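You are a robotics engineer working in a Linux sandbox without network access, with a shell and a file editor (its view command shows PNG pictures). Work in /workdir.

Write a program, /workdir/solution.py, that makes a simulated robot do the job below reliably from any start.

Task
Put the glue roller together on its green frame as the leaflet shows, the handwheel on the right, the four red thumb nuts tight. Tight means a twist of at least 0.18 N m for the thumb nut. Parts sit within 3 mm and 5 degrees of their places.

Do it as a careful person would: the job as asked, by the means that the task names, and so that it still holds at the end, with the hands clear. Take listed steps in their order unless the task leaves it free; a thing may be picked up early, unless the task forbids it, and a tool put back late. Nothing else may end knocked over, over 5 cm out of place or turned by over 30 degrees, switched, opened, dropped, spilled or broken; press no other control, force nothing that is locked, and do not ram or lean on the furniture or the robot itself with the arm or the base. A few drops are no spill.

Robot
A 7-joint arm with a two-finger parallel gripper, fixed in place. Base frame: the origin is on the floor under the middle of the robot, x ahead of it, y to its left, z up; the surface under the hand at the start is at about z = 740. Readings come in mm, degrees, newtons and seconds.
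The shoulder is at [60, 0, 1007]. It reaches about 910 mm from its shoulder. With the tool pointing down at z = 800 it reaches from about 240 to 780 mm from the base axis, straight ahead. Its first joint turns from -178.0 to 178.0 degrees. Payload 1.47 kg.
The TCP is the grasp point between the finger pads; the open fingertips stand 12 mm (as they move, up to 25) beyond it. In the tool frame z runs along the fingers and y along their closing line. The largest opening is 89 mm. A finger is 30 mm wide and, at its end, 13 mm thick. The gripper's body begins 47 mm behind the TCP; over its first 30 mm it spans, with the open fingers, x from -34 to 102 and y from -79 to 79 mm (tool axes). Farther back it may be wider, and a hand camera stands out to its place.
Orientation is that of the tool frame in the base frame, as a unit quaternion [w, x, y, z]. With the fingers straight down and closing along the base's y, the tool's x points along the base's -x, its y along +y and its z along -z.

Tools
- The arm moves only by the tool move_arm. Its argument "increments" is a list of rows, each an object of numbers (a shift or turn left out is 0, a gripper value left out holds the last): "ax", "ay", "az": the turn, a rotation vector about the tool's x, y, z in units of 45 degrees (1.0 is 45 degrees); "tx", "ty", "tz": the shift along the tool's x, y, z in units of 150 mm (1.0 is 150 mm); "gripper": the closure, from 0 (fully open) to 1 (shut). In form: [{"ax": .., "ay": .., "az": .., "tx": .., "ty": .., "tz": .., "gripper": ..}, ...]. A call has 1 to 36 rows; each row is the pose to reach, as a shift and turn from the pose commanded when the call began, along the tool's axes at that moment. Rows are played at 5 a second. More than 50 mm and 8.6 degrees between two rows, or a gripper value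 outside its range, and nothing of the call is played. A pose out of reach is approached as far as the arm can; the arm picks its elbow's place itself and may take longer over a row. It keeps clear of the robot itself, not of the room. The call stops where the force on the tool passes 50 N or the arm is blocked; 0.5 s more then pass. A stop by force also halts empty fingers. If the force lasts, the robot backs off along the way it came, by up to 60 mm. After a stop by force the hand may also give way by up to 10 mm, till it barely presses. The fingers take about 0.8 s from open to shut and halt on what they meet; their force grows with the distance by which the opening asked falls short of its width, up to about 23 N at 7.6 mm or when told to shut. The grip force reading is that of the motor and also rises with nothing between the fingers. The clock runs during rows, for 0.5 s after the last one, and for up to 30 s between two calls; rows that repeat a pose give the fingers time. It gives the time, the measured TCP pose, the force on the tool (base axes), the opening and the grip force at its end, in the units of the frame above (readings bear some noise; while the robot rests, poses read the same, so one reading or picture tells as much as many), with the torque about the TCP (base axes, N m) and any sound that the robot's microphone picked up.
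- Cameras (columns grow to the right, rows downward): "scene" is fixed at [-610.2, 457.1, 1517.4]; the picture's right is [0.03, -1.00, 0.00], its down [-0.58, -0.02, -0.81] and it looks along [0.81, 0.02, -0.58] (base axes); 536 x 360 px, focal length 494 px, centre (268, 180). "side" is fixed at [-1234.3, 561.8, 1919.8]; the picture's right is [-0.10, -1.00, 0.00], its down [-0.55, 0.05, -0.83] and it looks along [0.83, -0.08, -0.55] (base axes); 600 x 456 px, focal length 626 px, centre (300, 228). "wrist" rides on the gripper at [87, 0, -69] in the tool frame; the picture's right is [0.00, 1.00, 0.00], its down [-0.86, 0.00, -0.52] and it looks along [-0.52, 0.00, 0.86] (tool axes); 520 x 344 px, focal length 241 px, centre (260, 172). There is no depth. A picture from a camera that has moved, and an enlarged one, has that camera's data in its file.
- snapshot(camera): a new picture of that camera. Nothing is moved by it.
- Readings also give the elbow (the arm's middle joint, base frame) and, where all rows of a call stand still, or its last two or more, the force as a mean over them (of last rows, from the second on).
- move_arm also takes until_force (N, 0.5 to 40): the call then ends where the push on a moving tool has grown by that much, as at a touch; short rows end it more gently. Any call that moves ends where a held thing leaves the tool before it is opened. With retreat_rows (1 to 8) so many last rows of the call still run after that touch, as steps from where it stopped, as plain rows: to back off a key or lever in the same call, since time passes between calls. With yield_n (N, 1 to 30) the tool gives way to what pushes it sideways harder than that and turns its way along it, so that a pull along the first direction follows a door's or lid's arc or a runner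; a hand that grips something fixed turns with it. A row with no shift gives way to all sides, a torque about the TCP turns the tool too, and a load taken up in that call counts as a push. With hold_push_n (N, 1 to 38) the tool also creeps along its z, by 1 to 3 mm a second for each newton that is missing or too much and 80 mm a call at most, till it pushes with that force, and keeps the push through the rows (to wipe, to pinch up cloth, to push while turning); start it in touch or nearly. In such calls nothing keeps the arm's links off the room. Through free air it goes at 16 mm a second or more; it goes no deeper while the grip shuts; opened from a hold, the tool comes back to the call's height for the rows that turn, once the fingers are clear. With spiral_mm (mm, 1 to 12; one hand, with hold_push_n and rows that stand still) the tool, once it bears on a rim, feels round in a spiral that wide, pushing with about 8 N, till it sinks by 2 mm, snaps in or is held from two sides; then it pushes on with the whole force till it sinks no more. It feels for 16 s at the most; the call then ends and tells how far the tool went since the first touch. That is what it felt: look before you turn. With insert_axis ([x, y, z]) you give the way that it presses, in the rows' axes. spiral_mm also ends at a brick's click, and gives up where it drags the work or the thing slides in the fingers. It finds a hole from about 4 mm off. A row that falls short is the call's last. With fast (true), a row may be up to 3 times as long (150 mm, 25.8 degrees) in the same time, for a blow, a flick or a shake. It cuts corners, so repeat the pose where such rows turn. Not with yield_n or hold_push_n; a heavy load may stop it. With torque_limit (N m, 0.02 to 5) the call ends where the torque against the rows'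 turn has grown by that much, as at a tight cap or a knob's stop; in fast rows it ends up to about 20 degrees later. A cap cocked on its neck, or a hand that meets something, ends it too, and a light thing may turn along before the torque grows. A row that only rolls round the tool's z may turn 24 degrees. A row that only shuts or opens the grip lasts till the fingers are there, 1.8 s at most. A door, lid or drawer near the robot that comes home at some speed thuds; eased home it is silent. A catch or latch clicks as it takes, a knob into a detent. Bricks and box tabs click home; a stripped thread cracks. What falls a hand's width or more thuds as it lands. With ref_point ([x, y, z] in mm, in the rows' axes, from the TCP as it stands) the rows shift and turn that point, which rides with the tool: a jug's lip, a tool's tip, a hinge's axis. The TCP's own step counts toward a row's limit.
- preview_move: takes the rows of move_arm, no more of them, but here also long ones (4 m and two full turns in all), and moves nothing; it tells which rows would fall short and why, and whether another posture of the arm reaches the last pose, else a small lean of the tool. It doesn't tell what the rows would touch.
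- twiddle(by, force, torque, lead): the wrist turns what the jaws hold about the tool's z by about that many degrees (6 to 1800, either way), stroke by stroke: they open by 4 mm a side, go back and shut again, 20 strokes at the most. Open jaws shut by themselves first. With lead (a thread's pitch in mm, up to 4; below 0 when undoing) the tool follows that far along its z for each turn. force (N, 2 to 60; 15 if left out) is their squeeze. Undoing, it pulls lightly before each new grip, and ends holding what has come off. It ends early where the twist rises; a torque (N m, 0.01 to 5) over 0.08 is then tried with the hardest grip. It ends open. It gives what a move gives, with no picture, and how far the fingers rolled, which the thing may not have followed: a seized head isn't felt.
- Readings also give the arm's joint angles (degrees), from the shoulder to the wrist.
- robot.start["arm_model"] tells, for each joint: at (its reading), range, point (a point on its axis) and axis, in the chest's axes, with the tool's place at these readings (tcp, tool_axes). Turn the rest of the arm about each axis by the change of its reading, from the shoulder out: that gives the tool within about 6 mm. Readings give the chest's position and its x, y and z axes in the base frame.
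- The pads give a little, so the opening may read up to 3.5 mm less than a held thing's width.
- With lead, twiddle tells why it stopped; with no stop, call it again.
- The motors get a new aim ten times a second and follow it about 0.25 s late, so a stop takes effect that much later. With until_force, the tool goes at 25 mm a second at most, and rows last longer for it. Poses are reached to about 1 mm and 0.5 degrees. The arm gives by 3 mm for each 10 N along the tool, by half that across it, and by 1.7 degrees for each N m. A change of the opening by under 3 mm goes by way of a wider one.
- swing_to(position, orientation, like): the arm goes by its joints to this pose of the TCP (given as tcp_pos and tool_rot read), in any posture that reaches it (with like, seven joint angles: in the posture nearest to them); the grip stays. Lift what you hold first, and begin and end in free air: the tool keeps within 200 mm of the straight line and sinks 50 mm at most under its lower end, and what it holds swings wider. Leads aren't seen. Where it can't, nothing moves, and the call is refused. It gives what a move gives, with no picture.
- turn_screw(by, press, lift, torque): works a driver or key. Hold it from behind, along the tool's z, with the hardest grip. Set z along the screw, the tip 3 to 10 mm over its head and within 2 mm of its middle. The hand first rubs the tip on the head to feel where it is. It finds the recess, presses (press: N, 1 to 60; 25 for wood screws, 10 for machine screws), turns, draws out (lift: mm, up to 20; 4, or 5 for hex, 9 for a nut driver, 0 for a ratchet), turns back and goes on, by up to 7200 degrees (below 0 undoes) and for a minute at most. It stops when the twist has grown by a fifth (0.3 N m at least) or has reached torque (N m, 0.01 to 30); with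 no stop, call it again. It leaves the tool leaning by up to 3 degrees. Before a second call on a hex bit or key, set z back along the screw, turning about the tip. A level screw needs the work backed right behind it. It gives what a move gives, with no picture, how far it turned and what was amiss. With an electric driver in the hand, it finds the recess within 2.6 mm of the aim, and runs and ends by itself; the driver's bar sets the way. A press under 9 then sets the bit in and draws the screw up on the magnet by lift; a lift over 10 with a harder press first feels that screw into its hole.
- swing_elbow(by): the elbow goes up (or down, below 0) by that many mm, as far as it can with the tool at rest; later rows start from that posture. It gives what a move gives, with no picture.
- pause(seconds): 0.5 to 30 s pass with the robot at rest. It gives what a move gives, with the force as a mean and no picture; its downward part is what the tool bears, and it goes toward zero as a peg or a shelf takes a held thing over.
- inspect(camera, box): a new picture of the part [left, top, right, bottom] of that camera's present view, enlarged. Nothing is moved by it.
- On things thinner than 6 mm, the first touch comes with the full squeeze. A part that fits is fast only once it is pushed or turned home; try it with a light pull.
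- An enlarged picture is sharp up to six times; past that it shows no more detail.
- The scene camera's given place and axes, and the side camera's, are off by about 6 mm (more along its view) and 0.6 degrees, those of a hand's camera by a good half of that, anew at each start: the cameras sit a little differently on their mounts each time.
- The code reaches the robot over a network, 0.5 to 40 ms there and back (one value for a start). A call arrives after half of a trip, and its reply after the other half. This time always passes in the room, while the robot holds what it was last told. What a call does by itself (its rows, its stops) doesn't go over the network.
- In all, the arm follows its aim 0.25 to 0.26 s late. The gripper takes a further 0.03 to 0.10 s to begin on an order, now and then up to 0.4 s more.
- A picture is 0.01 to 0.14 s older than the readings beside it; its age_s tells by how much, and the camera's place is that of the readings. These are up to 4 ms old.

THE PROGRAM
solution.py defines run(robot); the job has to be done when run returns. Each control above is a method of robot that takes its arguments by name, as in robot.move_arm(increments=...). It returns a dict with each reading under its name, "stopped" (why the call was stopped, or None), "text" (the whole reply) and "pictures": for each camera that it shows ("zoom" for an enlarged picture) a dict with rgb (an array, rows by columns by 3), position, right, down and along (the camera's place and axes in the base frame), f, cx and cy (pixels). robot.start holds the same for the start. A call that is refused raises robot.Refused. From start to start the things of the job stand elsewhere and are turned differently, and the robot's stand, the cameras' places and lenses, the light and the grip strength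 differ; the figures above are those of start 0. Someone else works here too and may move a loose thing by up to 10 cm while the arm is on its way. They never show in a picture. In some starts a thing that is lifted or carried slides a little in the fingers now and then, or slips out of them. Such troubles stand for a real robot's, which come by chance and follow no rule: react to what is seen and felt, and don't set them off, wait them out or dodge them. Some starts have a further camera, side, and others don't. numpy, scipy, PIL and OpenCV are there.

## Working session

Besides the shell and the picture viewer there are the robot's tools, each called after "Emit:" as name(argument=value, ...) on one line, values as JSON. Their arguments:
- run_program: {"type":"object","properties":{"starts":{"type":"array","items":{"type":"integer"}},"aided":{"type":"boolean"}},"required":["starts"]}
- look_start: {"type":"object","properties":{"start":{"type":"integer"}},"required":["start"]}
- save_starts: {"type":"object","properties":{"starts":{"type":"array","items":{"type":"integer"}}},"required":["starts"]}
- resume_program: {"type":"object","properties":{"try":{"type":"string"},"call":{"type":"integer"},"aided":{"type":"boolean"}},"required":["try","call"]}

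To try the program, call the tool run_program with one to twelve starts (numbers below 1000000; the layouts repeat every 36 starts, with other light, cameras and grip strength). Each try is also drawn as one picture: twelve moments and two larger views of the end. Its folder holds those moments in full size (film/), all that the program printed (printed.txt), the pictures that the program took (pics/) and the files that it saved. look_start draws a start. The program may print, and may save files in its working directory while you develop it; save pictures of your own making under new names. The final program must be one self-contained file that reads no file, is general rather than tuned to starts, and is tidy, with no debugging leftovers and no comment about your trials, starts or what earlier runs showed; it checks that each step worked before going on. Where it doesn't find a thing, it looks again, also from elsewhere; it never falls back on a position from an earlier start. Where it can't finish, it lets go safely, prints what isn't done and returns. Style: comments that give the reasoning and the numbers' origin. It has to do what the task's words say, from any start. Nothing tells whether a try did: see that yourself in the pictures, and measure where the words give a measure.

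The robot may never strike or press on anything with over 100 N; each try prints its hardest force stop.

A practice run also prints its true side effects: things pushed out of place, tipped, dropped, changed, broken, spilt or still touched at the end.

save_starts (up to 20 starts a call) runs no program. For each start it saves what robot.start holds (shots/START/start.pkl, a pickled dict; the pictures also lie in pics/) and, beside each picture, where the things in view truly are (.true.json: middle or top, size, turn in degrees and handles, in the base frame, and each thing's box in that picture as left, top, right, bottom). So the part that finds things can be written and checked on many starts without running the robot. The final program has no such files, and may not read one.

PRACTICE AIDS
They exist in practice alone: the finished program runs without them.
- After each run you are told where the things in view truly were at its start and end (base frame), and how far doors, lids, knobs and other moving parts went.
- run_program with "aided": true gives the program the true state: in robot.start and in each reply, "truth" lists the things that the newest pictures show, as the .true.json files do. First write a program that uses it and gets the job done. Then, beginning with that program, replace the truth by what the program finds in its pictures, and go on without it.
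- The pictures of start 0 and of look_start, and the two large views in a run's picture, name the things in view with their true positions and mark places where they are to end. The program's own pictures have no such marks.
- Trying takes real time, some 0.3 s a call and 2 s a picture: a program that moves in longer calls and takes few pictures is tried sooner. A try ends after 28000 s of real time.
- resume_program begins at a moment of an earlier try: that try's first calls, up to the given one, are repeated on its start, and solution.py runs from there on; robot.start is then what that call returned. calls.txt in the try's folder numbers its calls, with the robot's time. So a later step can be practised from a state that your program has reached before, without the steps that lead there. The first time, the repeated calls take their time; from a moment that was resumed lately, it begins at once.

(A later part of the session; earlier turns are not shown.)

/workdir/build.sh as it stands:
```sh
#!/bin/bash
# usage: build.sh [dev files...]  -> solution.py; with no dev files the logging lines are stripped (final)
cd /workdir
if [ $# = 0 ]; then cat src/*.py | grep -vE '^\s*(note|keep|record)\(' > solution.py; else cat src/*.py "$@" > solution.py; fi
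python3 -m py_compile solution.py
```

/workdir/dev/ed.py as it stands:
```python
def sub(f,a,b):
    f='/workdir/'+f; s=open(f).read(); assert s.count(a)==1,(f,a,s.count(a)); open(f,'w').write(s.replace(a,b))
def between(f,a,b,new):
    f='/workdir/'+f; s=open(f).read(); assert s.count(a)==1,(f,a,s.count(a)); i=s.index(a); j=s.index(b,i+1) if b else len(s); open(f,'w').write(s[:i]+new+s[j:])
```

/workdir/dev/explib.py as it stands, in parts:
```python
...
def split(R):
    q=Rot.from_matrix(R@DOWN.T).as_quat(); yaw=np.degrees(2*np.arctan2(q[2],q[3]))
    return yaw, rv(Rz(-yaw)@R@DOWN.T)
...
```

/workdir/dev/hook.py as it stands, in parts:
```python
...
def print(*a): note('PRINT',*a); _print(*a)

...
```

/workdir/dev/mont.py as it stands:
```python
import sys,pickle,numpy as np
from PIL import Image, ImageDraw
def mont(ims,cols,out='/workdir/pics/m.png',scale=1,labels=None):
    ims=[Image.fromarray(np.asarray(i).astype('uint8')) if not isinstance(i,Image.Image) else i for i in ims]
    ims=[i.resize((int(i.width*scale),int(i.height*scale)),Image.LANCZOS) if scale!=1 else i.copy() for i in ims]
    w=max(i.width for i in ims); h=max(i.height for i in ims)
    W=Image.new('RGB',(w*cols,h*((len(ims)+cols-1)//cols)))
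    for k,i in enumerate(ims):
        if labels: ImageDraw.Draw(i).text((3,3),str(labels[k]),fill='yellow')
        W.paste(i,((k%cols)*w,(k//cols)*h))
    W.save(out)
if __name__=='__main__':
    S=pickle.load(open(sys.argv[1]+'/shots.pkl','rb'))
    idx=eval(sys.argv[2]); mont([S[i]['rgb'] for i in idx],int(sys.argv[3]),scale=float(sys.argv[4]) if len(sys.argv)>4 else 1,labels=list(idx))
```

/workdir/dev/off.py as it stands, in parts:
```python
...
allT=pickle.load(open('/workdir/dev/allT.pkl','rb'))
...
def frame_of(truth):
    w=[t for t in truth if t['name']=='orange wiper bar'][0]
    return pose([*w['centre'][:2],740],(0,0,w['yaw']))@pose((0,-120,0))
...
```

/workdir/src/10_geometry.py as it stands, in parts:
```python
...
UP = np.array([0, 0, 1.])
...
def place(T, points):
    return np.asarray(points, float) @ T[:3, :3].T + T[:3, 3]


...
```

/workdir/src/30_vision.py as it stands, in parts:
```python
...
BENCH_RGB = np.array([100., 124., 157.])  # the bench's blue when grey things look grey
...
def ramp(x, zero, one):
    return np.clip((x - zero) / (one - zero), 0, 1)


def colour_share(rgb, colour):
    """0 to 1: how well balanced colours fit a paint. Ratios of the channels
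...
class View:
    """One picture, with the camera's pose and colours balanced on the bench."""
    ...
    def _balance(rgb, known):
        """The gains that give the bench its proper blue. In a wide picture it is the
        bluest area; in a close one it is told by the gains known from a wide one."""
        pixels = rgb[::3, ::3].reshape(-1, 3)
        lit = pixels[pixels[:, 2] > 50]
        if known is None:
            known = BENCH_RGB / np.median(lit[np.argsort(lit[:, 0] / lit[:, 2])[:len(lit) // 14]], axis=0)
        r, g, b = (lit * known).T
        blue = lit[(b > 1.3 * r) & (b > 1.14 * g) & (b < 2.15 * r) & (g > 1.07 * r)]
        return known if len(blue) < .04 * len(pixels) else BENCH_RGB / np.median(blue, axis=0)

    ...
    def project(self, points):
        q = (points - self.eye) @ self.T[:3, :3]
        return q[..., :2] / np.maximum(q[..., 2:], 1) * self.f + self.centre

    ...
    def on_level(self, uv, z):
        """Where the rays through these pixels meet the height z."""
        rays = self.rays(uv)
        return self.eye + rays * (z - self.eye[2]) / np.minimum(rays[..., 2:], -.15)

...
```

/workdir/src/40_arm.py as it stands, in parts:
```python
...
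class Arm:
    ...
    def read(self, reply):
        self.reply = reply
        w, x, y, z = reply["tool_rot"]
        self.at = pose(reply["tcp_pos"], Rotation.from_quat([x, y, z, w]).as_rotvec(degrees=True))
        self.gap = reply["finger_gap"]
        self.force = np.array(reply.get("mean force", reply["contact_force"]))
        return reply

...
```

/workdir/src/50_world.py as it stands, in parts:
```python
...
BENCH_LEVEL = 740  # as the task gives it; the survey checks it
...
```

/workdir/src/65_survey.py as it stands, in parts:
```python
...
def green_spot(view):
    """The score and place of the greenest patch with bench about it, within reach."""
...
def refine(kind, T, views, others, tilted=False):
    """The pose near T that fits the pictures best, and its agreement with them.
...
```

```bash
cd /workdir && cat src/70_skills.py src/80_job.py
```

```text
# ---------------------------------------------------------------- taking and fitting parts

GIVE = .15         # mm that the arm gives sideways for each newton
TIGHT = .18        # N m, as the task asks
TIGHTEN_TO = .3    # N m: a good margin over that, and about what the pads can pass on


class Fitter(Surveyor):
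    """Takes parts, and sets them on their seats or down on the bench."""

    def shift(self, by, **options):
        """A move from the present aim; in touch with something, that is what counts."""
        return self.arm.move(pose(by) @ self.arm.aim, **options)

    def take(self, plan):
        arm, thing, grip = self.arm, plan.thing, plan.grip
        kind, T = thing.kind, thing.T @ grip.T
        thing.failed.append(grip.T)  # until it has proved itself
        arm.fingers(grip.width + 2 * plan.play)
        self.travel(raised(T, LIFT_OFF))
        self.last_look(thing)
        thing.examined = False
        if arm.move(raised(T, 30), stride=5, until_force=3) or (
                arm.move(T, stride=2.5, until_force=3) and norm((arm.at - T)[:3, 3]) > 1.5):
            note('met', d6(inv(T) @ arm.at), arm.force, arm.reply['wrist_torque'], d6(grip.T), heading_and_lean(T))
            raise Trouble(f"the fingers met something on the way to the {kind.name}")
        arm.fingers(0)
        if not arm.holds(grip.width):
            gap = arm.gap
            arm.fingers(grip.width + 2 * plan.play)
            if gap < grip.width / 2:
                raise Lost([thing], f"the fingers found no {kind.name} between them")
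            thing.strayed = True
            raise Trouble(f"the fingers closed to {gap:.0f} mm on the {kind.name}, not {grip.width:.0f}")
        self.held, self.width = thing, grip.width
        self.hold = self.centred(inv(arm.at) @ thing.T, inv(grip.T))
        self.carry(self.shift(30 * UP, stride=3, until_force=15))
        self.carry(arm.go(raised(T, LIFT_OFF), stride=10))
        thing.failed.clear()

    def drag(self, plan):
        """Presses the shut fingertips on a thing and slides it: they grip better than the bench does."""
        arm, thing = self.arm, plan.thing
        T = thing.T @ plan.grip.T
        arm.fingers(0)
        self.travel(raised(T, 50))
        thing.examined, thing.strayed = False, True
        if not arm.move(raised(T, -6), stride=2.5, until_force=3) or (arm.at - T)[2, 3] > 8:
            raise Trouble(f"the fingertips did not come down on the {thing.kind.name}")
        self.shift((plan.goal - thing.T)[:3, 3], stride=4, hold_push_n=6)
        note('dragged', (arm.at - T)[:3, 3], (plan.goal - thing.T)[:3, 3], arm.force)
        arm.lose_aim()
        thing.T = pose((arm.at - T)[:3, 3] * [1, 1, 0]) @ thing.T
        self.shift(50 * UP, stride=6, until_force=15)

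    def last_look(self, thing):
        """Someone may have moved the thing, or another next to it, while the hand was on its way."""
        kind, others = thing.kind, self.world.bodies(thing)
        view = self.shoot(thing.skin)
        seen = fit(kind.shape, thing.T, [view], (3, 2, 1.5), (3, 3, .1, .1, .1, 3), others)
        note('last look', d6(inv(thing.T) @ seen), agreement(kind, seen, [view], others), presence(kind, seen, view, others)); keep(view, [thing.body], 'last', others)
        if presence(kind, seen, view, others) < FOUND - .15 or norm((seen - thing.T)[:3, 3]) > 2.5:
            raise Lost([thing], f"the {kind.name} is no longer where it was seen")
        self.check_around(thing)

    @staticmethod
    def centred(hold, like):
        """The pads square a thing up between them: of its pose in the tool only
        x, z and the turn about y stay free; the rest is as in `like`."""
        turn = turn_of(hold @ inv(like))[1]
        T = spin(1, turn) @ like
        T[[0, 2], 3] = hold[[0, 2], 3]
        return T

    def holding(self):
        return self.held is not None and self.arm.holds(self.width)

    def carry(self, stopped=None):
        """Checks, after a move, that the thing is still in the fingers and has come along."""
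        if not self.holding():
            raise Trouble(f"the {self.held.kind.name} slipped out of the fingers")
        if stopped:
            raise Trouble(f"the {self.held.kind.name} caught on something: {stopped}")

    def check_hold(self):
        """Looks where the held thing now sits; returns whether it has slid or swung between
        the pads. One picture tells its depth poorly, so that takes a clearly better fit."""
        arm, kind = self.arm, self.held.kind
        view = self.shoot(place(arm.at @ self.hold, kind.shape.skin))
        record('hold', self, self.held, [view])

        def attempt(hold, spread, reaches=(4, 3, 2, 1.5, 1, 1, .7)):
            seen = fit(kind.shape, arm.at @ hold, [view], reaches, spread, axes=arm.at[:3, :3])
            return outline_share(kind.shape, seen, [view]), inv(arm.at) @ seen

        kept = attempt(self.hold, (.3, .3, .1, .05, .15, .05), (2, 1.5, 1, .7))
        nudged = attempt(self.hold, (1, .3, 1, .1, 1, .1), (3, 2, 1.5, 1, 1, .7))
        pivot = (0, 0, tip_depth(self.width) - 6)
        tries = [attempt(pose((0, 0, slide)) @ about(pivot, spin(1, swing)) @ self.hold, (5, .5, 3, .3, 8, .3))
                 for swing in (0, 12, -12, 25, -25) for slide in (0, 6)]
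        # Its weight may swing a thing down, but not up.
        lever = np.cross(arm.at[2, :3], place(self.hold, kind.centre) - pivot)[1]
        moved = best_of([t for t in tries if turn_of(t[1] @ inv(self.hold))[1] * lever > -40])
        slid = moved[0] > max(kept[0], nudged[0], .33) + .12
        note('in hand', slid, kept[0], nudged[0], moved[0], moved[0] and d6(moved[1] @ inv(self.hold)))
        self.hold = self.centred((moved if slid else kept)[1], self.hold)
        keep(view, [(kind.shape, arm.at @ self.hold)], 'hold')
        return slid

    def press_down(self, to, force=4):
        """Lowers the held thing's origin to that height; returns how far above it it stopped."""
        def height():
            return (self.arm.at @ self.hold)[2, 3] - to

        if height() < 12 or not self.shift(-(height() - 6) * UP, stride=3, until_force=force):
            self.shift(-height() * UP, stride=1, until_force=force)
        self.carry()
        return height()

    def offset_from(self, goal):
        return (self.arm.at @ self.hold - goal)[:3, 3] * [1, 1, 0]

    def home_in(self, goal, height):
        """Brings the held thing to that height over its goal. A move lands up
        to a millimetre or two off, but the readings are true: the last
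        stretch is made in steps, each of which takes out the miss of the one before."""
        self.carry(self.arm.go(raised(goal, height + 6) @ inv(self.hold), stride=8))
        for _ in range(3):
            note('home', self.offset_from(goal))
            self.carry(self.shift(-self.offset_from(goal) - 2 * UP, stride=1.5))
        note('homed', self.offset_from(goal))

    def feel_about(self, radius, back=np.zeros(3)):
        """Shifts by `back` and circles with a light push, so that the thing
        drops into a guide whose rim it stands on."""
        start = pose(back - UP) @ self.arm.aim  # 1 mm is a push of 3 N
        circle = [pose((x, y, 0)) @ start for x, y in ring((0, 0), radius, 12)]
        self.arm.play([start] * 2 + circle + circle[:1] + [start] * 3)

    def rock(self):
        """Tilts the held thing to and fro about its foot while it sinks, which
        squares it between the pads if it has jammed askew in its guide."""
        aim = self.arm.aim
        foot = min(self.hold[:3, 3], place(self.hold, 2 * self.held.kind.shape.middle), key=lambda p: place(aim, p)[2])
        swings = 7 * np.sin(np.arange(25) * np.pi / 6) * np.linspace(1, .4, 25)
        self.arm.play([raised(aim @ about(foot, spin(1, a)), -.3 * i) for i, a in enumerate(swings)], until_force=12)
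        self.arm.move(pose((self.arm.aim - aim)[:3, 3] * UP) @ aim, swing=2)

    def ease(self):
        """Gives way to what pushes the held thing aside."""
        push = self.arm.force * [1, 1, 0]
        if norm(push) > 1.5:
            self.shift(np.clip(GIVE * push, -1.5, 1.5))

    def insert(self, step, goal):
        """Lowers the held part onto its seat, feeling its way into the guides, and lets go."""
        arm, kind = self.arm, step.kind
        # The wiper is only 2 mm shorter than the posts are apart. Turned
        # askew it passes between them with 3 mm to spare at each end.
        askew = spin(2, 14 * (kind is WIPER))
        self.carry(self.travel(raised(goal, step.hover) @ askew @ inv(self.hold)))
        slid = self.check_hold()
        T = goal @ inv(self.hold)
        fall = self.world.space(self.held).lift_needed(hand_boxes(self.width, RELEASE_PLAY), T, .7)
        note('fall', fall)
        if fall > step.fall + 3 or slid and not arm.reaches(T, ease=1):
            raise Trouble(f"the {kind.name} has slid in the fingers too far to be seated")
        if kind is WIPER:
            self.carry(arm.go(raised(goal, step.hover) @ askew @ inv(self.hold), stride=5))
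            if self.press_down(goal[2, 3] + step.rise + 15, 2.5) > 1.5:
                note('met', d6(inv(goal) @ arm.at @ self.hold), arm.force, arm.reply['wrist_torque'], d6(inv(self.hold)))
                raise Trouble("the wiper bar does not pass between the posts")
            self.carry(arm.move(raised(T, step.rise + 15), swing=2))
            self.ease()
        else:
            self.home_in(goal, step.rise + 4)
        # A nut's thread starts 5 mm up; a part that is well down its guide slides on by itself.
        depth = fall + 1 if fall else -1.5
        enough = 7.5 if kind is NUT else max(depth + 3, min(step.fall, 6))
        for radius in (.6, .9, 1.3, .6, 1.8, 2.4, .9, 0):
            above = self.press_down(goal[2, 3] + depth, 4 + 3 * (radius > 1)) + depth
            note('down', d6(inv(goal) @ arm.at @ self.hold), self.world.frame.T[:3, :3].T @ arm.force)
            if above < enough or not radius:
                break
            on_rim = above > step.rise - 1.5
            self.feel_about(radius, -self.offset_from(goal) * on_rim)
            if not on_rim:
                self.ease()
            if step.rise > 20 and kind.radius < 25 and step.rise - 20 < above < step.rise - 1.5 and radius > 1:
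                self.rock()
        # If it is well within its guides, only the fingers may be what jams it. A look will tell.
        if above > step.rise - min(.3 * step.rise, 15):
            raise Trouble(f"the {kind.name} sticks {above:.0f} mm above its seat")
        self.let_go(goal)

    def set_down(self, goal):
        """Puts the held thing on the bench, by feel: level, if the hand has room to make up for a slide."""
        arm, kind, T = self.arm, self.held.kind, goal @ inv(self.hold)
        self.carry(self.travel(raised(T, LIFT_OFF)))
        self.check_hold()
        level = goal @ inv(self.hold)
        if arm.reaches(level, ease=1) and self.world.space(self.held).lift_needed(
                hand_boxes(self.width, RELEASE_PLAY), level, 1) < 4:
            T = level
        T = raised(T, kind.lowest(goal) - kind.lowest(T @ self.hold))
        self.carry(arm.go(raised(T, 40), stride=10))
        if self.press_down((T @ self.hold)[2, 3] - 2, 3) > 9:
            self.world.bench[cells(place(inv(self.world.frame.T) @ goal, kind.shape.skin))] = False
            raise Trouble(f"something is in the place where the {kind.name} was to be put down")
        self.let_go(goal)

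    def let_go(self, T):
        """Opens the fingers, with the thing believed at T, and draws them up and away."""
        thing, arm = self.held, self.arm
        arm.fingers(self.width + 2 * RELEASE_PLAY)
        thing.T, self.held = T, None
        if self.shift(30 * UP, stride=3, until_force=6):
            raise Trouble(f"the fingers caught on the {thing.kind.name}")
        self.shift((LIFT_OFF - 30) * UP, stride=10, until_force=6)

    def check_seat(self, step, thing):
        """Looks from two sides how a part sits; one that has stuck is somewhere up its guide."""
        kind, goal, others = thing.kind, step.goal_for(thing, self.world), self.world.bodies(thing)
        thing.T, views, tries = goal, [], []
        for elevation in (60, 50, 75):
            views.append(self.look_at(thing.skin, elevation, thing, views))
            if len(views) > 1:
                tries = []
                for dz in np.arange(0, step.rise + 8, 8):
                    if best_of(tries)[0] < GOOD - .1:
                        P = fit(kind.shape, raised(goal, dz), views, (5, 4, 3, 2, 1.5, 1, 1), GUIDED, others)
                        tries.append(((agreement(kind, P, views, others) or 0) - .05 * bool(dz), P))
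                if best_of(tries)[0] > FOUND:
                    break
        match, seen = best_of(tries)
        note('seat', d6(inv(goal) @ seen), match, len(views)); keep(views[0], [(kind.shape, seen)], 'seat', others)
        if match < FOUND - .15:
            raise Lost([thing], f"the {kind.name} is not to be seen on its seat")
        seen = raised(seen, .5)  # bright edges bloom outward, which makes things look that much lower
        x, y, z = (seen - goal)[:3, 3]
        tilt = norm(turn_of(inv(goal) @ seen) * [1, 1, kind is not NUT])
        seated = np.hypot(x, y) < 2.8 and -3.5 < z < 2 and tilt < 4.5  # the seat itself keeps a part from being low
        thing.T, thing.examined = goal if seated else seen, True
        return seated

    def tighten(self, nut):
        """Screws a nut down its stud; returns the greatest twist that it was felt to bear."""
        arm = self.arm
        # The fingertips stay 8 mm over the bridge bar, and sink 3 mm in a call.
        spot = np.r_[nut.T[:2, 3], self.world.level + STEPS[-1].seat[2] + 8 + tip_depth(26)]
        T = min((tool_pose(spot, heading) for heading in range(0, 360, 15)), key=lambda T: abs(arm.posture(T).twist))
        arm.fingers(42)
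        self.travel(raised(T, 40))
        if arm.move(T, stride=2.5, until_force=3):
            raise Trouble("the fingers met something on the way to a thumb nut")
        twists = []
        for _ in range(8):  # a call makes two and a half turns, and the thread has five and a half
            stopped = arm.twiddle(by=1800, lead=1, torque=TIGHTEN_TO)
            note('twiddle', stopped, arm.reply.get('fingers rolled'), arm.reply.get('strokes'), arm.at[2, 3] - spot[2], arm.reply.get('sound'))
            if stopped:
                told = re.search(r"(\d\.\d+) N m", stopped)
                twists.append(TIGHTEN_TO if "torque asked" in stopped else float(told[1]) if told else 0)
                if twists[-1] > TIGHT + .06 or len(twists) == 4:
                    break
            arm.fingers(42)
            arm.go(tool_pose(spot, heading_and_lean(arm.at)[0]), stride=3)
        arm.fingers(42)
        self.shift(40 * UP, stride=4, until_force=6)
        return max(twists, default=0)


# ---------------------------------------------------------------- the job

class Job(Fitter):
    """Works through the leaflet, and puts right what goes wrong on the way."""

    uncovered = None  # where the feed table last lay, perhaps on a missing part

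    def begin(self):
        for _ in range(3):
            try:
                self.survey()
                self.uncovered = self.world.frame.middle
                return
            except (Trouble, self.robot.Refused) as trouble:
                print(f"survey: {trouble}")
        raise Failure("the bench could not be surveyed")

    def do(self, step):
        trouble, troubles = None, 0
        for _ in range(60):
            try:
                if trouble:
                    self.recover(trouble)
                    trouble = None
                if self.advance(step):
                    return
            except (Trouble, self.robot.Refused) as new:
                print(f"{step.kind.name}: {new}")
                trouble, troubles = new, troubles + (4 if isinstance(new, NoRoom) else 1)
                if troubles >= 12:
                    break
        raise Failure(f"the {step.kind.name} could not be fitted")

    def advance(self, step):
        """One look or move toward a step; returns whether it is done."""
        world, kind = self.world, step.kind
        self.unwind()
        parts = [t for t in world.loose() if t.kind is kind]
        if not parts:
            self.find([kind], self.uncovered)
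            if not any(t.kind is kind for t in world.loose()):
                raise Failure(f"no {kind.name} is to be seen")
            return False
        for thing in parts:
            if step.is_over_seat(thing, world) and (kind is NUT or not thing.examined):
                thing.home = self.check_seat(step, thing) if kind is not NUT else self.screw_on(step, thing)
                return thing.home
        unsure = [t for t in world.loose() if t.strayed]
        if unsure or not any(t.examined for t in parts):
            self.examine(min(unsure or parts, key=lambda t: t.kind.turns(t.T)))
            return False
        plan, to_seat = plan_step(self.arm, world, step)
        if not plan.thing.examined:
            self.examine(plan.thing)
            return False
        note('plan', plan.thing.kind.name, 'seat' if to_seat else 'aside', plan.play, plan.grip.width)
        origin = plan.thing.middle
        if not plan.grip.width:
            self.drag(plan)
        elif to_seat:
            self.take(plan)
            self.insert(step, plan.goal)
        else:
            self.take(plan)
            self.set_down(plan.goal)
        if plan.thing.kind is FEED:
            self.look_under(origin)
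        return False

    def look_under(self, spot):
        """The feed table may have hidden small parts, and those it lay on may have shifted."""
        world = self.world
        self.uncovered = spot
        under = [t for t in world.loose() if norm((t.middle - spot)[:2]) < FEED.radius + 15 and t.kind.radius < 25]
        world.things = [t for t in world.things if t not in under]
        if any(map(world.lacks, PARTS)):
            self.find([kind for kind in PARTS for _ in range(world.lacks(kind))], spot, fallen=False)

    def screw_on(self, step, nut):
        if not nut.examined:
            self.check_seat(step, nut)
        nut.examined = False
        twist = self.tighten(nut)
        if not self.check_seat(step, nut) or twist < TIGHT:
            raise Trouble(f"a thumb nut is not down and tight; it bore {twist:.2f} N m")
        return True

    def recover(self, trouble):
        """Draws back, frees the hand, and finds what has gone astray."""
        arm, world, thing = self.arm, self.world, self.held
        lost = [t for t in getattr(trouble, "things", []) if t in world.things]
        near = lost[0].middle if lost else arm.at[:3, 3]
        world.things = [t for t in world.things if t not in lost]
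        if thing and not self.holding():
            thing.T, self.held = arm.at @ self.hold, None
            for other in world.loose():  # it may have struck these
                if norm((other.middle - thing.middle)[:2]) < thing.kind.radius + other.kind.radius + 50:
                    other.examined, other.strayed = False, True
            if not any(step.kind is thing.kind and step.is_over_seat(thing, world) for step in STEPS):
                world.things.remove(thing)
                lost.append(thing)
        if arm.at[2, 3] < world.level + CRUISE + 60:
            self.shift(40 * UP, stride=3, until_force=15)
        if self.held:
            self.put_away()
        if lost:
            self.find([t.kind for t in lost], near)

    def put_away(self):
        """Sets the held thing down, as it is held, in a free place."""
        arm, world, thing = self.arm, self.world, self.held
        space, boxes = world.space(thing), hand_boxes(self.width, RELEASE_PLAY)
        for goals in [goals for turns in range(3) for goals in free_places(arm, world, thing, turns)]:
            tools = np.array([goal @ inv(self.hold) for goal in goals])
            costs = posture_costs(arm, tools)
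            for i in np.argsort(costs)[:np.isfinite(costs).sum()]:
                if space.lift_needed(boxes, tools[i], 1.5) < 4:
                    return self.set_down(goals[i])
        self.set_down(thing.T)

    def stand_clear(self):
        """Frees the hand, if it still holds something, and takes it up out of the way."""
        try:
            if self.holding():
                self.put_away()
            self.held = None
            if self.world:
                up, top = self.way_out(self.arm.aim, self.world.space())
                for T in [up, top, *filter(self.arm.reaches, [raised(top, 80)])]:
                    self.arm.go(T, stride=15)
                self.open_wide()
        except (Failure, self.robot.Refused) as trouble:
            print(f"Could not take the hand clear: {trouble}")


def run(robot):
    job, todo = Job(robot), list(STEPS)
    try:
        job.begin()
        while todo:
            note('==', todo[0].kind.name, job.arm.reply['time'])
            job.do(todo[0])
            todo.pop(0)
        # Tightening one nut may have eased the other on its bridge bar.
        twists = [job.tighten(t) for t in job.world.things if t.kind is NUT]
        print("The glue roller is together; the thumb nuts bore", ", ".join(f"{t:.2f}" for t in twists), "N m.")
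    except Exception as trouble:  # whatever it was, the hand still has to let go and stand clear
        note('TRACE', __import__('traceback').format_exc())
        print(f"Stopped: {trouble}. Not done:", ", ".join(s.kind.name for s in todo) or "the nuts' last check")
    job.stand_clear()
```

```bash
cd /workdir && cat dev/ptest.py | head -60; (timeout 900 python dev/ptest.py "range(0,36,2)" > /tmp/pt0.txt 2>&1 &) ; (timeout 900 python dev/ptest.py "range(1,36,2)" > /tmp/pt1.txt 2>&1 &); ls shots/1/pics shots/2/pics; ls -d runs/*start109
python - <<'E'
from PIL import Image
import glob
fs=['shots/1/pics/'+f for f in __import__('os').listdir('shots/1/pics') if 'side.png' in f]+['shots/2/pics/'+f for f in __import__('os').listdir('shots/2/pics') if 'scene.png' in f]+glob.glob('runs/*start109/pics/000_side.png')
print(fs)
ims=[Image.open(f).convert('RGB') for f in fs[:3]]
W=sum(i.width for i in ims);H=max(i.height for i in ims)
m=Image.new('RGB',(W,H));x=0
for i in ims: m.paste(i,(x,0));x+=i.width
m.save('pics/m.png')
E
```

```text
exec(open('/workdir/dev/off.py').read())
class R: pass
for s in eval(sys.argv[1]):
    r=R(); r.start=pickle.load(open(f'shots/{s}/start.pkl','rb')); arm=Arm(r)
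    F=frame_of(allT[s]); W=true_world(allT[s],F); out=[]; t0=time.time()
    W.leaflet[(BENCH_GRID[0,:,0]>-575)&(BENCH_GRID[0,:,0]<-140)]=158; W.top=np.array([[-620,620],[-160,270.]])
    for t in W.loose():
        if t.kind is FEED and t.T[2,3]>742: t.T[2,3]=757.5
    for st in STEPS:
        if not [t for t in W.loose() if t.kind is st.kind]: continue
        for k in range(5):
            t=time.time()
            try: p,final=plan_step(arm,W,st)
            except Trouble as e:
                th=[t for t in W.loose() if t.kind is st.kind][0]; out.append(f'FAIL {st.kind.name[:5]} at {place(inv(F),th.middle)[:2].round()}'); th.T=F@pose(st.seat); th.home=True; break
            th=p.thing; T=th.T@p.grip.T; T2=p.goal@p.grip.T
            if not final or len(sys.argv)>2: out.append(f"{st.kind.name[:5]}:{'seat' if final else 'park '+th.kind.name[:5]} {place(inv(F),th.middle)[:2].round().astype(int)}->{place(inv(F),p.goal[:3,3])[:2].round().astype(int)} p{p.play} w{p.grip.width:.0f} l{np.degrees(np.arccos(min(1,-T[2,2]))):.0f} {time.time()-t:.0f}s")
            th.T=p.goal; th.aside=True
            if final: th.home=True; break
        else: out.append('LOOP')
    print(s,f'{time.time()-t0:.0f}s',' | '.join(out),flush=True)
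shots/1/pics:
000_scene.json
000_scene.png
000_scene.true.json
000_side.json
000_side.png
000_side.true.json
000_wrist.json
000_wrist.png
000_wrist.true.json

shots/2/pics:
000_scene.json
000_scene.png
000_scene.true.json
000_side.json
000_side.png
000_side.true.json
000_wrist.json
000_wrist.png
000_wrist.true.json
runs/027_start109
['shots/1/pics/000_side.png', 'shots/2/pics/000_scene.png', 'runs/027_start109/pics/000_side.png']
```

View /workdir/pics/m.png

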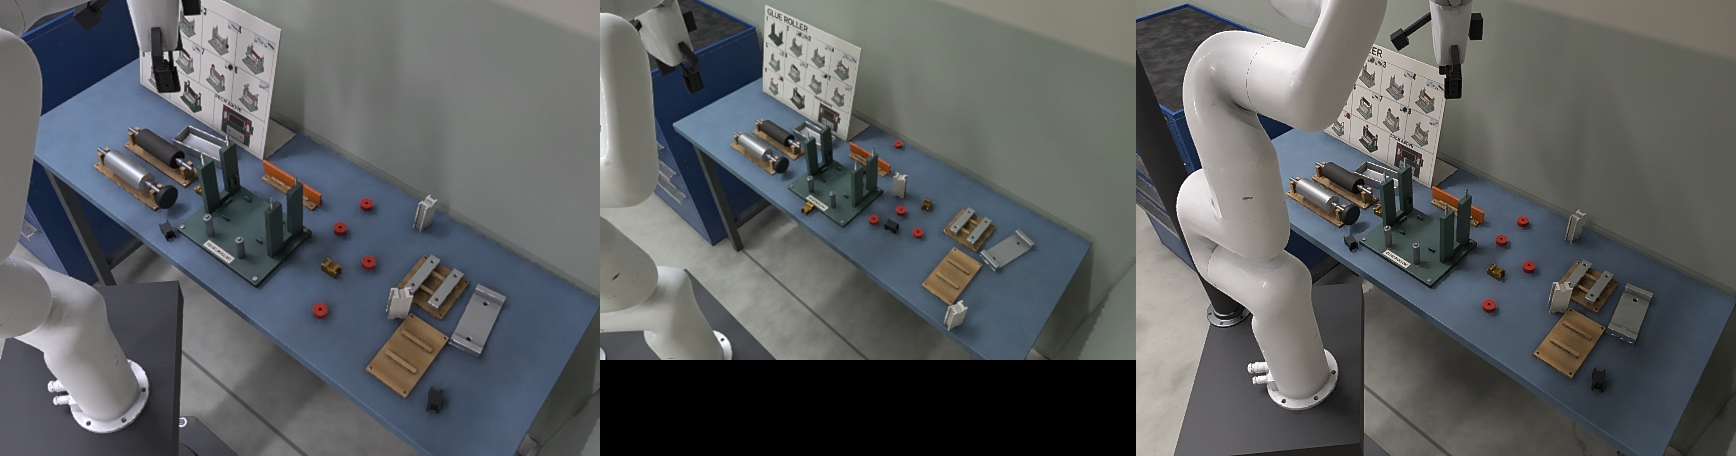

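```bash
cd /workdir && cat > /tmp/t2.py <<'E'
exec(open('/workdir/dev/off.py').read())
rows=[]
def one(p,F,tag):
    v=View(p,balance=np.ones(3)); rgb=p['rgb'].astype(float)
    pts=place(F,np.array([(x,y,0) for x in range(-560,600,20) for y in range(-150,140,20)]))
    uv=v.project(pts).round().astype(int); ok=((uv>0)&(uv<v.size-1)).all(1); c=rgb[uv[ok,1],uv[ok,0]]
    q=c[:,2]/np.maximum(c[:,0],1); 
    px=rgb[::3,::3].reshape(-1,3); lit=px[px[:,2]>50]; qq=np.sort(lit[:,2]/np.maximum(lit[:,0],1))[::-1]
    rows.append((tag,np.percentile(q,70),qq[len(qq)//28],(qq>2.4).mean()))
for s in range(36):
    S=pickle.load(open(f'shots/{s}/start.pkl','rb')); F=frame_of(allT[s])
    for n,p in S['pictures'].items():
        if n!='wrist': one(p,F,(s,n))
for d in glob.glob('runs/0[23]*_start*'):
    s=int(d.split('start')[1]); F=frame_of(allT[s%36])
    for n in('scene','side'):
        f=f'{d}/pics/000_{n}.png'
        if glob.glob(f):
            j=json.load(open(f[:-3]+'json')); j['rgb']=np.array(Image.open(f).convert('RGB')); one(j,F,(s,n))
a=np.array([r[1:] for r in rows]); print(np.percentile(a[:,0],[0,2,10,50,90,98,100]).round(2))
for r in rows:
    if r[3]>.005 or r[2]/r[1]>1.15: print(r[0],np.round(r[1:],2))
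E
python /tmp/t2.py
```

```text
[1.17 1.22 1.29 1.4  1.51 1.59 1.65]
(1, 'side') [1.46 2.29 0.03]
(2, 'scene') [1.42 2.18 0.03]
(5, 'side') [1.59 1.62 0.01]
(10, 'side') [1.65 1.69 0.01]
(13, 'scene') [1.35 1.44 0.02]
(15, 'side') [1.34 1.4  0.02]
(19, 'scene') [1.62 1.68 0.02]
(19, 'side') [1.4  1.45 0.01]
(20, 'side') [1.41 1.48 0.02]
(21, 'scene') [1.45 1.62 0.02]
(22, 'side') [1.45 1.53 0.01]
(29, 'side') [1.43 1.48 0.01]
(34, 'side') [1.4  1.45 0.01]
(35, 'side') [1.55 1.57 0.01]
(145, 'side') [1.39 1.44 0.01]
(134, 'side') [1.58 1.6  0.01]
(143, 'scene') [1.35 1.41 0.01]
(129, 'side') [1.45 1.49 0.01]
(133, 'side') [1.45 1.47 0.01]
(142, 'side') [1.34 1.38 0.01]
(155, 'side') [1.33 1.38 0.01]
(129, 'side') [1.45 1.49 0.01]
(140, 'side') [1.46 1.51 0.02]
(133, 'side') [1.45 1.47 0.01]
```

```bash
cd /workdir && python - <<'E'
exec(open('dev/ed.py').read())
sub('src/30_vision.py','''        """The gains that give the bench its proper blue. In a wide picture it is the
        bluest area; in a close one it is told by the gains known from a wide one."""
        pixels = rgb[::3, ::3].reshape(-1, 3)
        lit = pixels[pixels[:, 2] > 50]
        if known is None:
            known = BENCH_RGB / np.median(lit[np.argsort(lit[:, 0] / lit[:, 2])[:len(lit) // 14]], axis=0)
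''','''        """The gains that give the bench its proper blue. In a wide picture it is the bluest area, but for
        deep blues that no colour cast makes of it; in a close one it is told by the gains of a wide one."""
        pixels = rgb[::3, ::3].reshape(-1, 3)
        lit = pixels[pixels[:, 2] > 50]
        if known is None:
            pale = lit[lit[:, 2] < 2 * lit[:, 0]]
            known = BENCH_RGB / np.median(pale[np.argsort(pale[:, 0] / pale[:, 2])[:len(pale) // 14]], axis=0)
''')
E
./build.sh dev/hook.py; time python /tmp/t.py; cat /tmp/pt0.txt /tmp/pt1.txt | cut -c1-300
```

```text
162 [(109, 'side', np.float32(0.08), 709)]
[(108, (0.83, 1.0, 0.0)), (109, (0.64, 1.0, 0.0)), (111, (0.8, 4.0, 0.0)), (113, (0.68, 1.0, 0.0)), (116, (0.8, 3.0, 0.0)), (117, (0.72, 3.0, 0.0)), (120, (0.83, 3.0, 0.0)), (124, (0.81, 2.0, 0.0)), (118, (0.69, 3.0, 0.0)), (120, (0.82, 3.0, 0.0)), (126, (0.8, 6.0, 0.0)), (127, (0.81, 5.0, 0.0)), (131, (0.83, 4.0, 0.0)), (132, (0.71, 4.0, 0.0)), (133, (0.68, 4.0, 0.0)), (136, (0.68, 3.0, 1.0)), (138, (0.76, 1.0, 0.0)), (121, (0.72, 2.0, 0.0)), (139, (0.77, 4.0, 0.0)), (121, (0.75, 1.0, 0.0)), (122, (0.81, 2.0, 0.0)), (128, (0.7, 2.0, 0.0)), (129, (0.74, 2.0, 0.0)), (133, (0.69, 4.0, 0.0)), (134, (0.8, 2.0, 0.0)), (138, (0.78, 1.0, 0.0)), (140, (0.79, 7.0, 0.0)), (141, (0.77, 4.0, 0.0)), (142, (0.76, 6.0, 0.0)), (143, (0.73, 3.0, 0.0)), (144, (0.77, 1.0, 0.0)), (145, (0.78, 7.0, 0.0)), (146, (0.84, 3.0, 0.0)), (147, (0.82, 1.0, 0.0)), (148, (0.74, 6.0, 1.0)), (149, (0.78, 4.0, 1.0)), (150, (0.79, 5.0, 0.0)), (151, (0.8, 2.0, 0.0)), (152, (0.81, 2.0, 0.0)), (153, (0.79, 1.0, 0.0)), (154, (0.69, 5.0, 0.0)), (155, (0.8, 3.0, 0.0))]
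0 112s black:park black [-44  79]->[240  44] p3.5 w34 l30 28s
2 64s black:park black [19 81]->[180  32] p5 w34 l0 24s | thumb:park thumb [155 -44]->[192  32] p8 w26 l0 3s | thumb:park thumb [ 19 237]->[192  32] p8 w26 l30 1s
4 43s 
6 42s 
8 37s thumb:park thumb [147  47]->[492  92] p5 w26 l0 3s
10 36s 
12 45s brass:park brass [ 57 228]->[107 179] p0 w0 l10 8s
14 43s thumb:park thumb [ 47 218]->[144 128] p8 w26 l0 2s
1 84s 
3 41s 
5 37s 
7 112s brass:park brass [ -78 -132]->[192  56] p3.5 w20 l0 28s | glue :park glue  [-262  104]->[216  80] p8 w2 l0 22s
9 37s thumb:park thumb [ 81 218]->[228  80] p8 w26 l0 1s
11 82s brass:park brass [247 218]->[300 -16] p8 w20 l30 18s | glue :park glue  [-368   90]->[ 528 -100] p3.5 w2 l30 14s | thumb:park thumb [128  90]->[288  -4] p8 w26 l0 2s | thumb:park thumb [163 150]->[288  -4] p8 w26 l10 1s
13 64s brass:park brass [192 213]->[228 116] p8 w34 l0 21s
real	7m1.757s
user	3m57.300s
sys	0m35.709s
```

```bash
cd /workdir && cat > /tmp/t3.py <<'E'
exec(open('/workdir/dev/off.py').read())
f='runs/027_start109/pics/000_side.png'
j=json.load(open(f[:-3]+'json')); j['rgb']=np.array(Image.open(f).convert('RGB')); view=View(j)
print(view.balance)
rgb = cv2.GaussianBlur(view.rgb, (0, 0), .8)
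spots = view.on_level(np.dstack(np.meshgrid(*map(np.arange, view.size))), BENCH_LEVEL + 50)
reach = np.abs(norm(spots[..., :2], axis=2) - 620) < 330
size = 70 * view.f / norm(view.eye - (400, 0, BENCH_LEVEL))
green = colour_share(rgb, "green") * ramp(rgb.mean(-1), 105, 85) * reach
b=colour_share(rgb, "bench")
score = cv2.GaussianBlur(green, (0, 0), size) * np.minimum(cv2.GaussianBlur(b, (0, 0), 2 * size), .3)
im=np.hstack([np.clip(view.rgb,0,255),np.dstack([reach*60,green*255,b*255]),np.dstack([score*2000]*3).clip(0,255)]).astype(np.uint8)
Image.fromarray(im).save('pics/m.png')
E
python /tmp/t3.py
```

```text
[1.59 1.7  1.83]
```

View /workdir/pics/m.png

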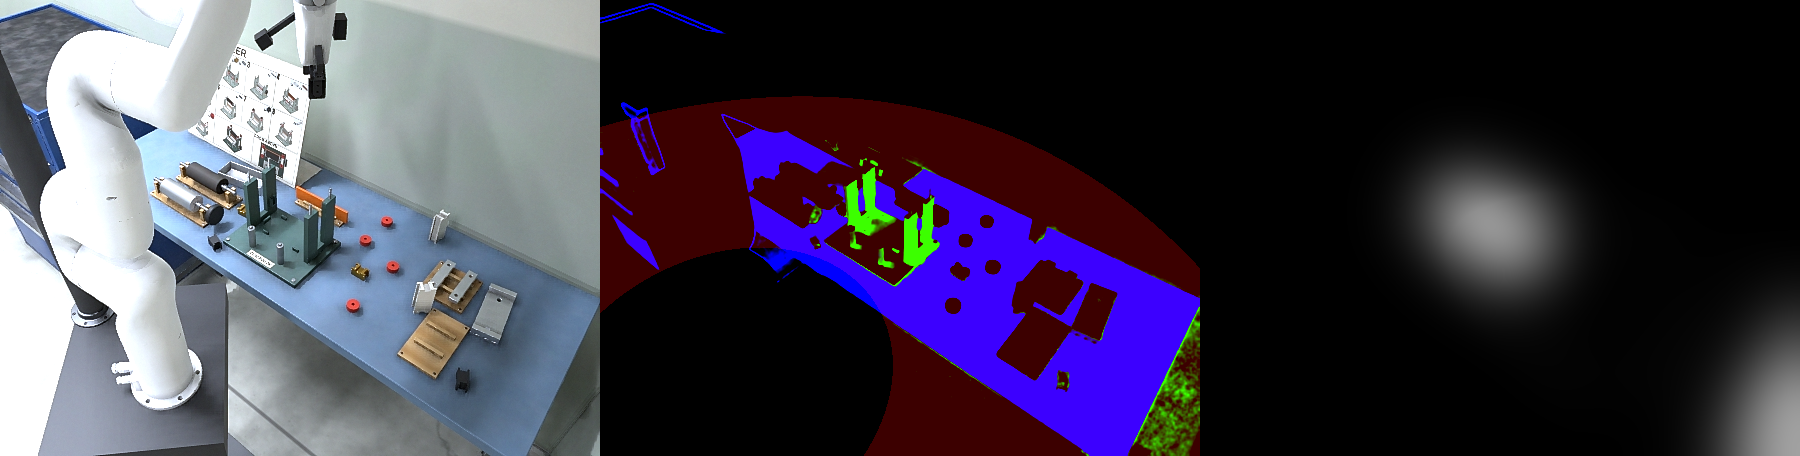

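```bash
cd /workdir && python - <<'E'
exec(open('dev/ed.py').read())
between('src/65_survey.py','def green_spot(view):','def refine(','''def green_spot(view):
    """The score and place of the greenest patch within reach and within the bench's outline."""
    rgb = cv2.GaussianBlur(view.rgb, (0, 0), .8)
    spots = view.on_level(np.dstack(np.meshgrid(*map(np.arange, view.size))), BENCH_LEVEL + 50)
    reach = np.abs(norm(spots[..., :2], axis=2) - 620) < 330
    size = 70 * view.f / norm(view.eye - (400, 0, BENCH_LEVEL))
    bench, within = colour_share(rgb, "bench"), np.zeros(reach.shape, np.uint8)
    blue = cv2.findNonZero(binary_opening(bench * reach > .5, np.ones((7, 7))).astype(np.uint8))
    if blue is not None:
        cv2.fillConvexPoly(within, cv2.convexHull(blue), 1)
    green = colour_share(rgb, "green") * ramp(rgb.mean(-1), 125, 95) * reach * within
    score = cv2.GaussianBlur(green, (0, 0), size) * np.minimum(cv2.GaussianBlur(bench, (0, 0), 2 * size), .3)
    best = np.unravel_index(score.argmax(), score.shape)
    return score[best], spots[best] - 50 * UP


''')
E
sed -n 8,26p src/65_survey.py; ./build.sh dev/hook.py; sed -n '1,/^print(len(out)/p' /tmp/t.py > /tmp/t4.py; echo "print(np.percentile([o[2] for o in out],[0,5,50,100]),np.percentile([o[3] for o in out],[0,50,95,100]))" >> /tmp/t4.py; time python /tmp/t4.py;  cat /tmp/pt0.txt /tmp/pt1.txt | cut -c1-300 | tail -n 40
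```

```text
def green_spot(view):
    """The score and place of the greenest patch within reach and within the bench's outline."""
    rgb = cv2.GaussianBlur(view.rgb, (0, 0), .8)
    spots = view.on_level(np.dstack(np.meshgrid(*map(np.arange, view.size))), BENCH_LEVEL + 50)
    reach = np.abs(norm(spots[..., :2], axis=2) - 620) < 330
    size = 70 * view.f / norm(view.eye - (400, 0, BENCH_LEVEL))
    bench, within = colour_share(rgb, "bench"), np.zeros(reach.shape, np.uint8)
    blue = cv2.findNonZero(binary_opening(bench * reach > .5, np.ones((7, 7))).astype(np.uint8))
    if blue is not None:
        cv2.fillConvexPoly(within, cv2.convexHull(blue), 1)
    green = colour_share(rgb, "green") * ramp(rgb.mean(-1), 125, 95) * reach * within
    score = cv2.GaussianBlur(green, (0, 0), size) * np.minimum(cv2.GaussianBlur(bench, (0, 0), 2 * size), .3)
    best = np.unravel_index(score.argmax(), score.shape)
    return score[best], spots[best] - 50 * UP


def refine(kind, T, views, others, tilted=False):
    """The pose near T that fits the pictures best, and its agreement with them.
162 []
[0.09 0.11 0.19 0.23] [13. 44. 63. 75.]
0 112s black:park black [-44  79]->[240  44] p3.5 w34 l30 28s
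2 64s black:park black [19 81]->[180  32] p5 w34 l0 24s | thumb:park thumb [155 -44]->[192  32] p8 w26 l0 3s | thumb:park thumb [ 19 237]->[192  32] p8 w26 l30 1s
4 43s 
6 42s 
8 37s thumb:park thumb [147  47]->[492  92] p5 w26 l0 3s
10 36s 
12 45s brass:park brass [ 57 228]->[107 179] p0 w0 l10 8s
14 43s thumb:park thumb [ 47 218]->[144 128] p8 w26 l0 2s
16 48s glue :park glue  [-228   80]->[504 140] p5 w2 l10 13s | thumb:park thumb [121 225]->[252 -16] p8 w26 l10 1s
18 23s 
20 48s 
1 84s 
3 41s 
5 37s 
7 112s brass:park brass [ -78 -132]->[192  56] p3.5 w20 l0 28s | glue :park glue  [-262  104]->[216  80] p8 w2 l0 22s
9 37s thumb:park thumb [ 81 218]->[228  80] p8 w26 l0 1s
11 82s brass:park brass [247 218]->[300 -16] p8 w20 l30 18s | glue :park glue  [-368   90]->[ 528 -100] p3.5 w2 l30 14s | thumb:park thumb [128  90]->[288  -4] p8 w26 l0 2s | thumb:park thumb [163 150]->[288  -4] p8 w26 l10 1s
13 64s brass:park brass [192 213]->[228 116] p8 w34 l0 21s
15 31s feed :park feed  [216 217]->[264  -4] p5 w11 l10 1s | thumb:park thumb [156   3]->[240  20] p8 w26 l0 2s | thumb:park thumb [104 225]->[240  20] p8 w26 l10 1s
17 57s steel:park white [122 -43]->[192  -4] p5 w34 l0 31s
real	1m4.980s
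user	0m36.401s
sys	0m4.020s
```

```bash
cd /workdir; pkill -f ptest.py; tail -n 3 /tmp/pt0.txt /tmp/pt1.txt | cut -c1-200; (timeout 560 python dev/ptest.py "range(22,36,2)" > /tmp/pt0.txt 2>&1 &) ; timeout 560 python dev/ptest.py "range(19,36,2)" > /tmp/pt1.txt 2>&1; cat /tmp/pt0.txt /tmp/pt1.txt | cut -c1-300
```

```text
==> /tmp/pt0.txt <==
16 48s glue :park glue  [-228   80]->[504 140] p5 w2 l10 13s | thumb:park thumb [121 225]->[252 -16] p8 w26 l10 1s
18 23s 
20 48s 

==> /tmp/pt1.txt <==
13 64s brass:park brass [192 213]->[228 116] p8 w34 l0 21s
15 31s feed :park feed  [216 217]->[264  -4] p5 w11 l10 1s | thumb:park thumb [156   3]->[240  20] p8 w26 l0 2s | thumb:park thumb [104 225]->[240  20] p8 w26 l10 1s
17 57s steel:park white [122 -43]->[192  -4] p5 w34 l0 31s
22 97s steel:park white [128  -6]->[-468   -4] p8 w34 l10 28s | thumb:park thumb [126  50]->[-468   32] p3.5 w26 l10 7s
24 32s glue :park glue  [-268  108]->[264  44] p8 w2 l0 8s
26 56s brass:park brass [199 220]->[312 -16] p8 w34 l30 14s | glue :park glue  [ 11 201]->[264  80] p8 w2 l20 10s | thumb:park thumb [165 142]->[312  -4] p8 w26 l0 1s
28 28s thumb:park thumb [159   5]->[240 140] p8 w26 l0 2s
30 76s brass:park feed  [167   7]->[180 128] p8 w11 l0 28s | black:park black [13 89]->[132 128] p5 w34 l10 15s
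32 26s thumb:park thumb [144 -18]->[288 -28] p8 w26 l10 4s
34 40s black:park black [  21 -149]->[492  80] p8 w34 l0 7s
19 86s brass:park brass [ 55 205]->[-468  -28] p5 w34 l20 21s
21 29s glue :park glue  [-203   99]->[-480  -16] p8 w2 l0 9s
23 21s 
25 34s glue :park glue  [-247   82]->[312 -40] p5 w58 l20 8s | thumb:park thumb [165 196]->[192  20] p8 w26 l10 1s
27 33s thumb:park thumb [ 22 230]->[228 116] p8 w26 l10 1s
29 52s brass:park brass [-122  107]->[156 104] p5 w34 l40 15s | thumb:park thumb [142 -33]->[156 104] p8 w26 l10 4s
31 36s brass:park brass [188 191]->[264   8] p8 w20 l20 9s | thumb:park thumb [149  42]->[264   8] p8 w26 l0 1s
33 35s glue :park glue  [-277   85]->[528 104] p5 w2 l10 8s | thumb:park thumb [-21 181]->[492 116] p8 w26 l0 1s
35 56s brass:park brass [221 224]->[204 116] p8 w20 l10 14s | glue :park glue  [-261   83]->[216 104] p5 w2 l10 10s | thumb:park thumb [148  20]->[192 104] p8 w26 l10 3s | thumb:park thumb [115  93]->[192 104] p5 w26 l0 1s
```

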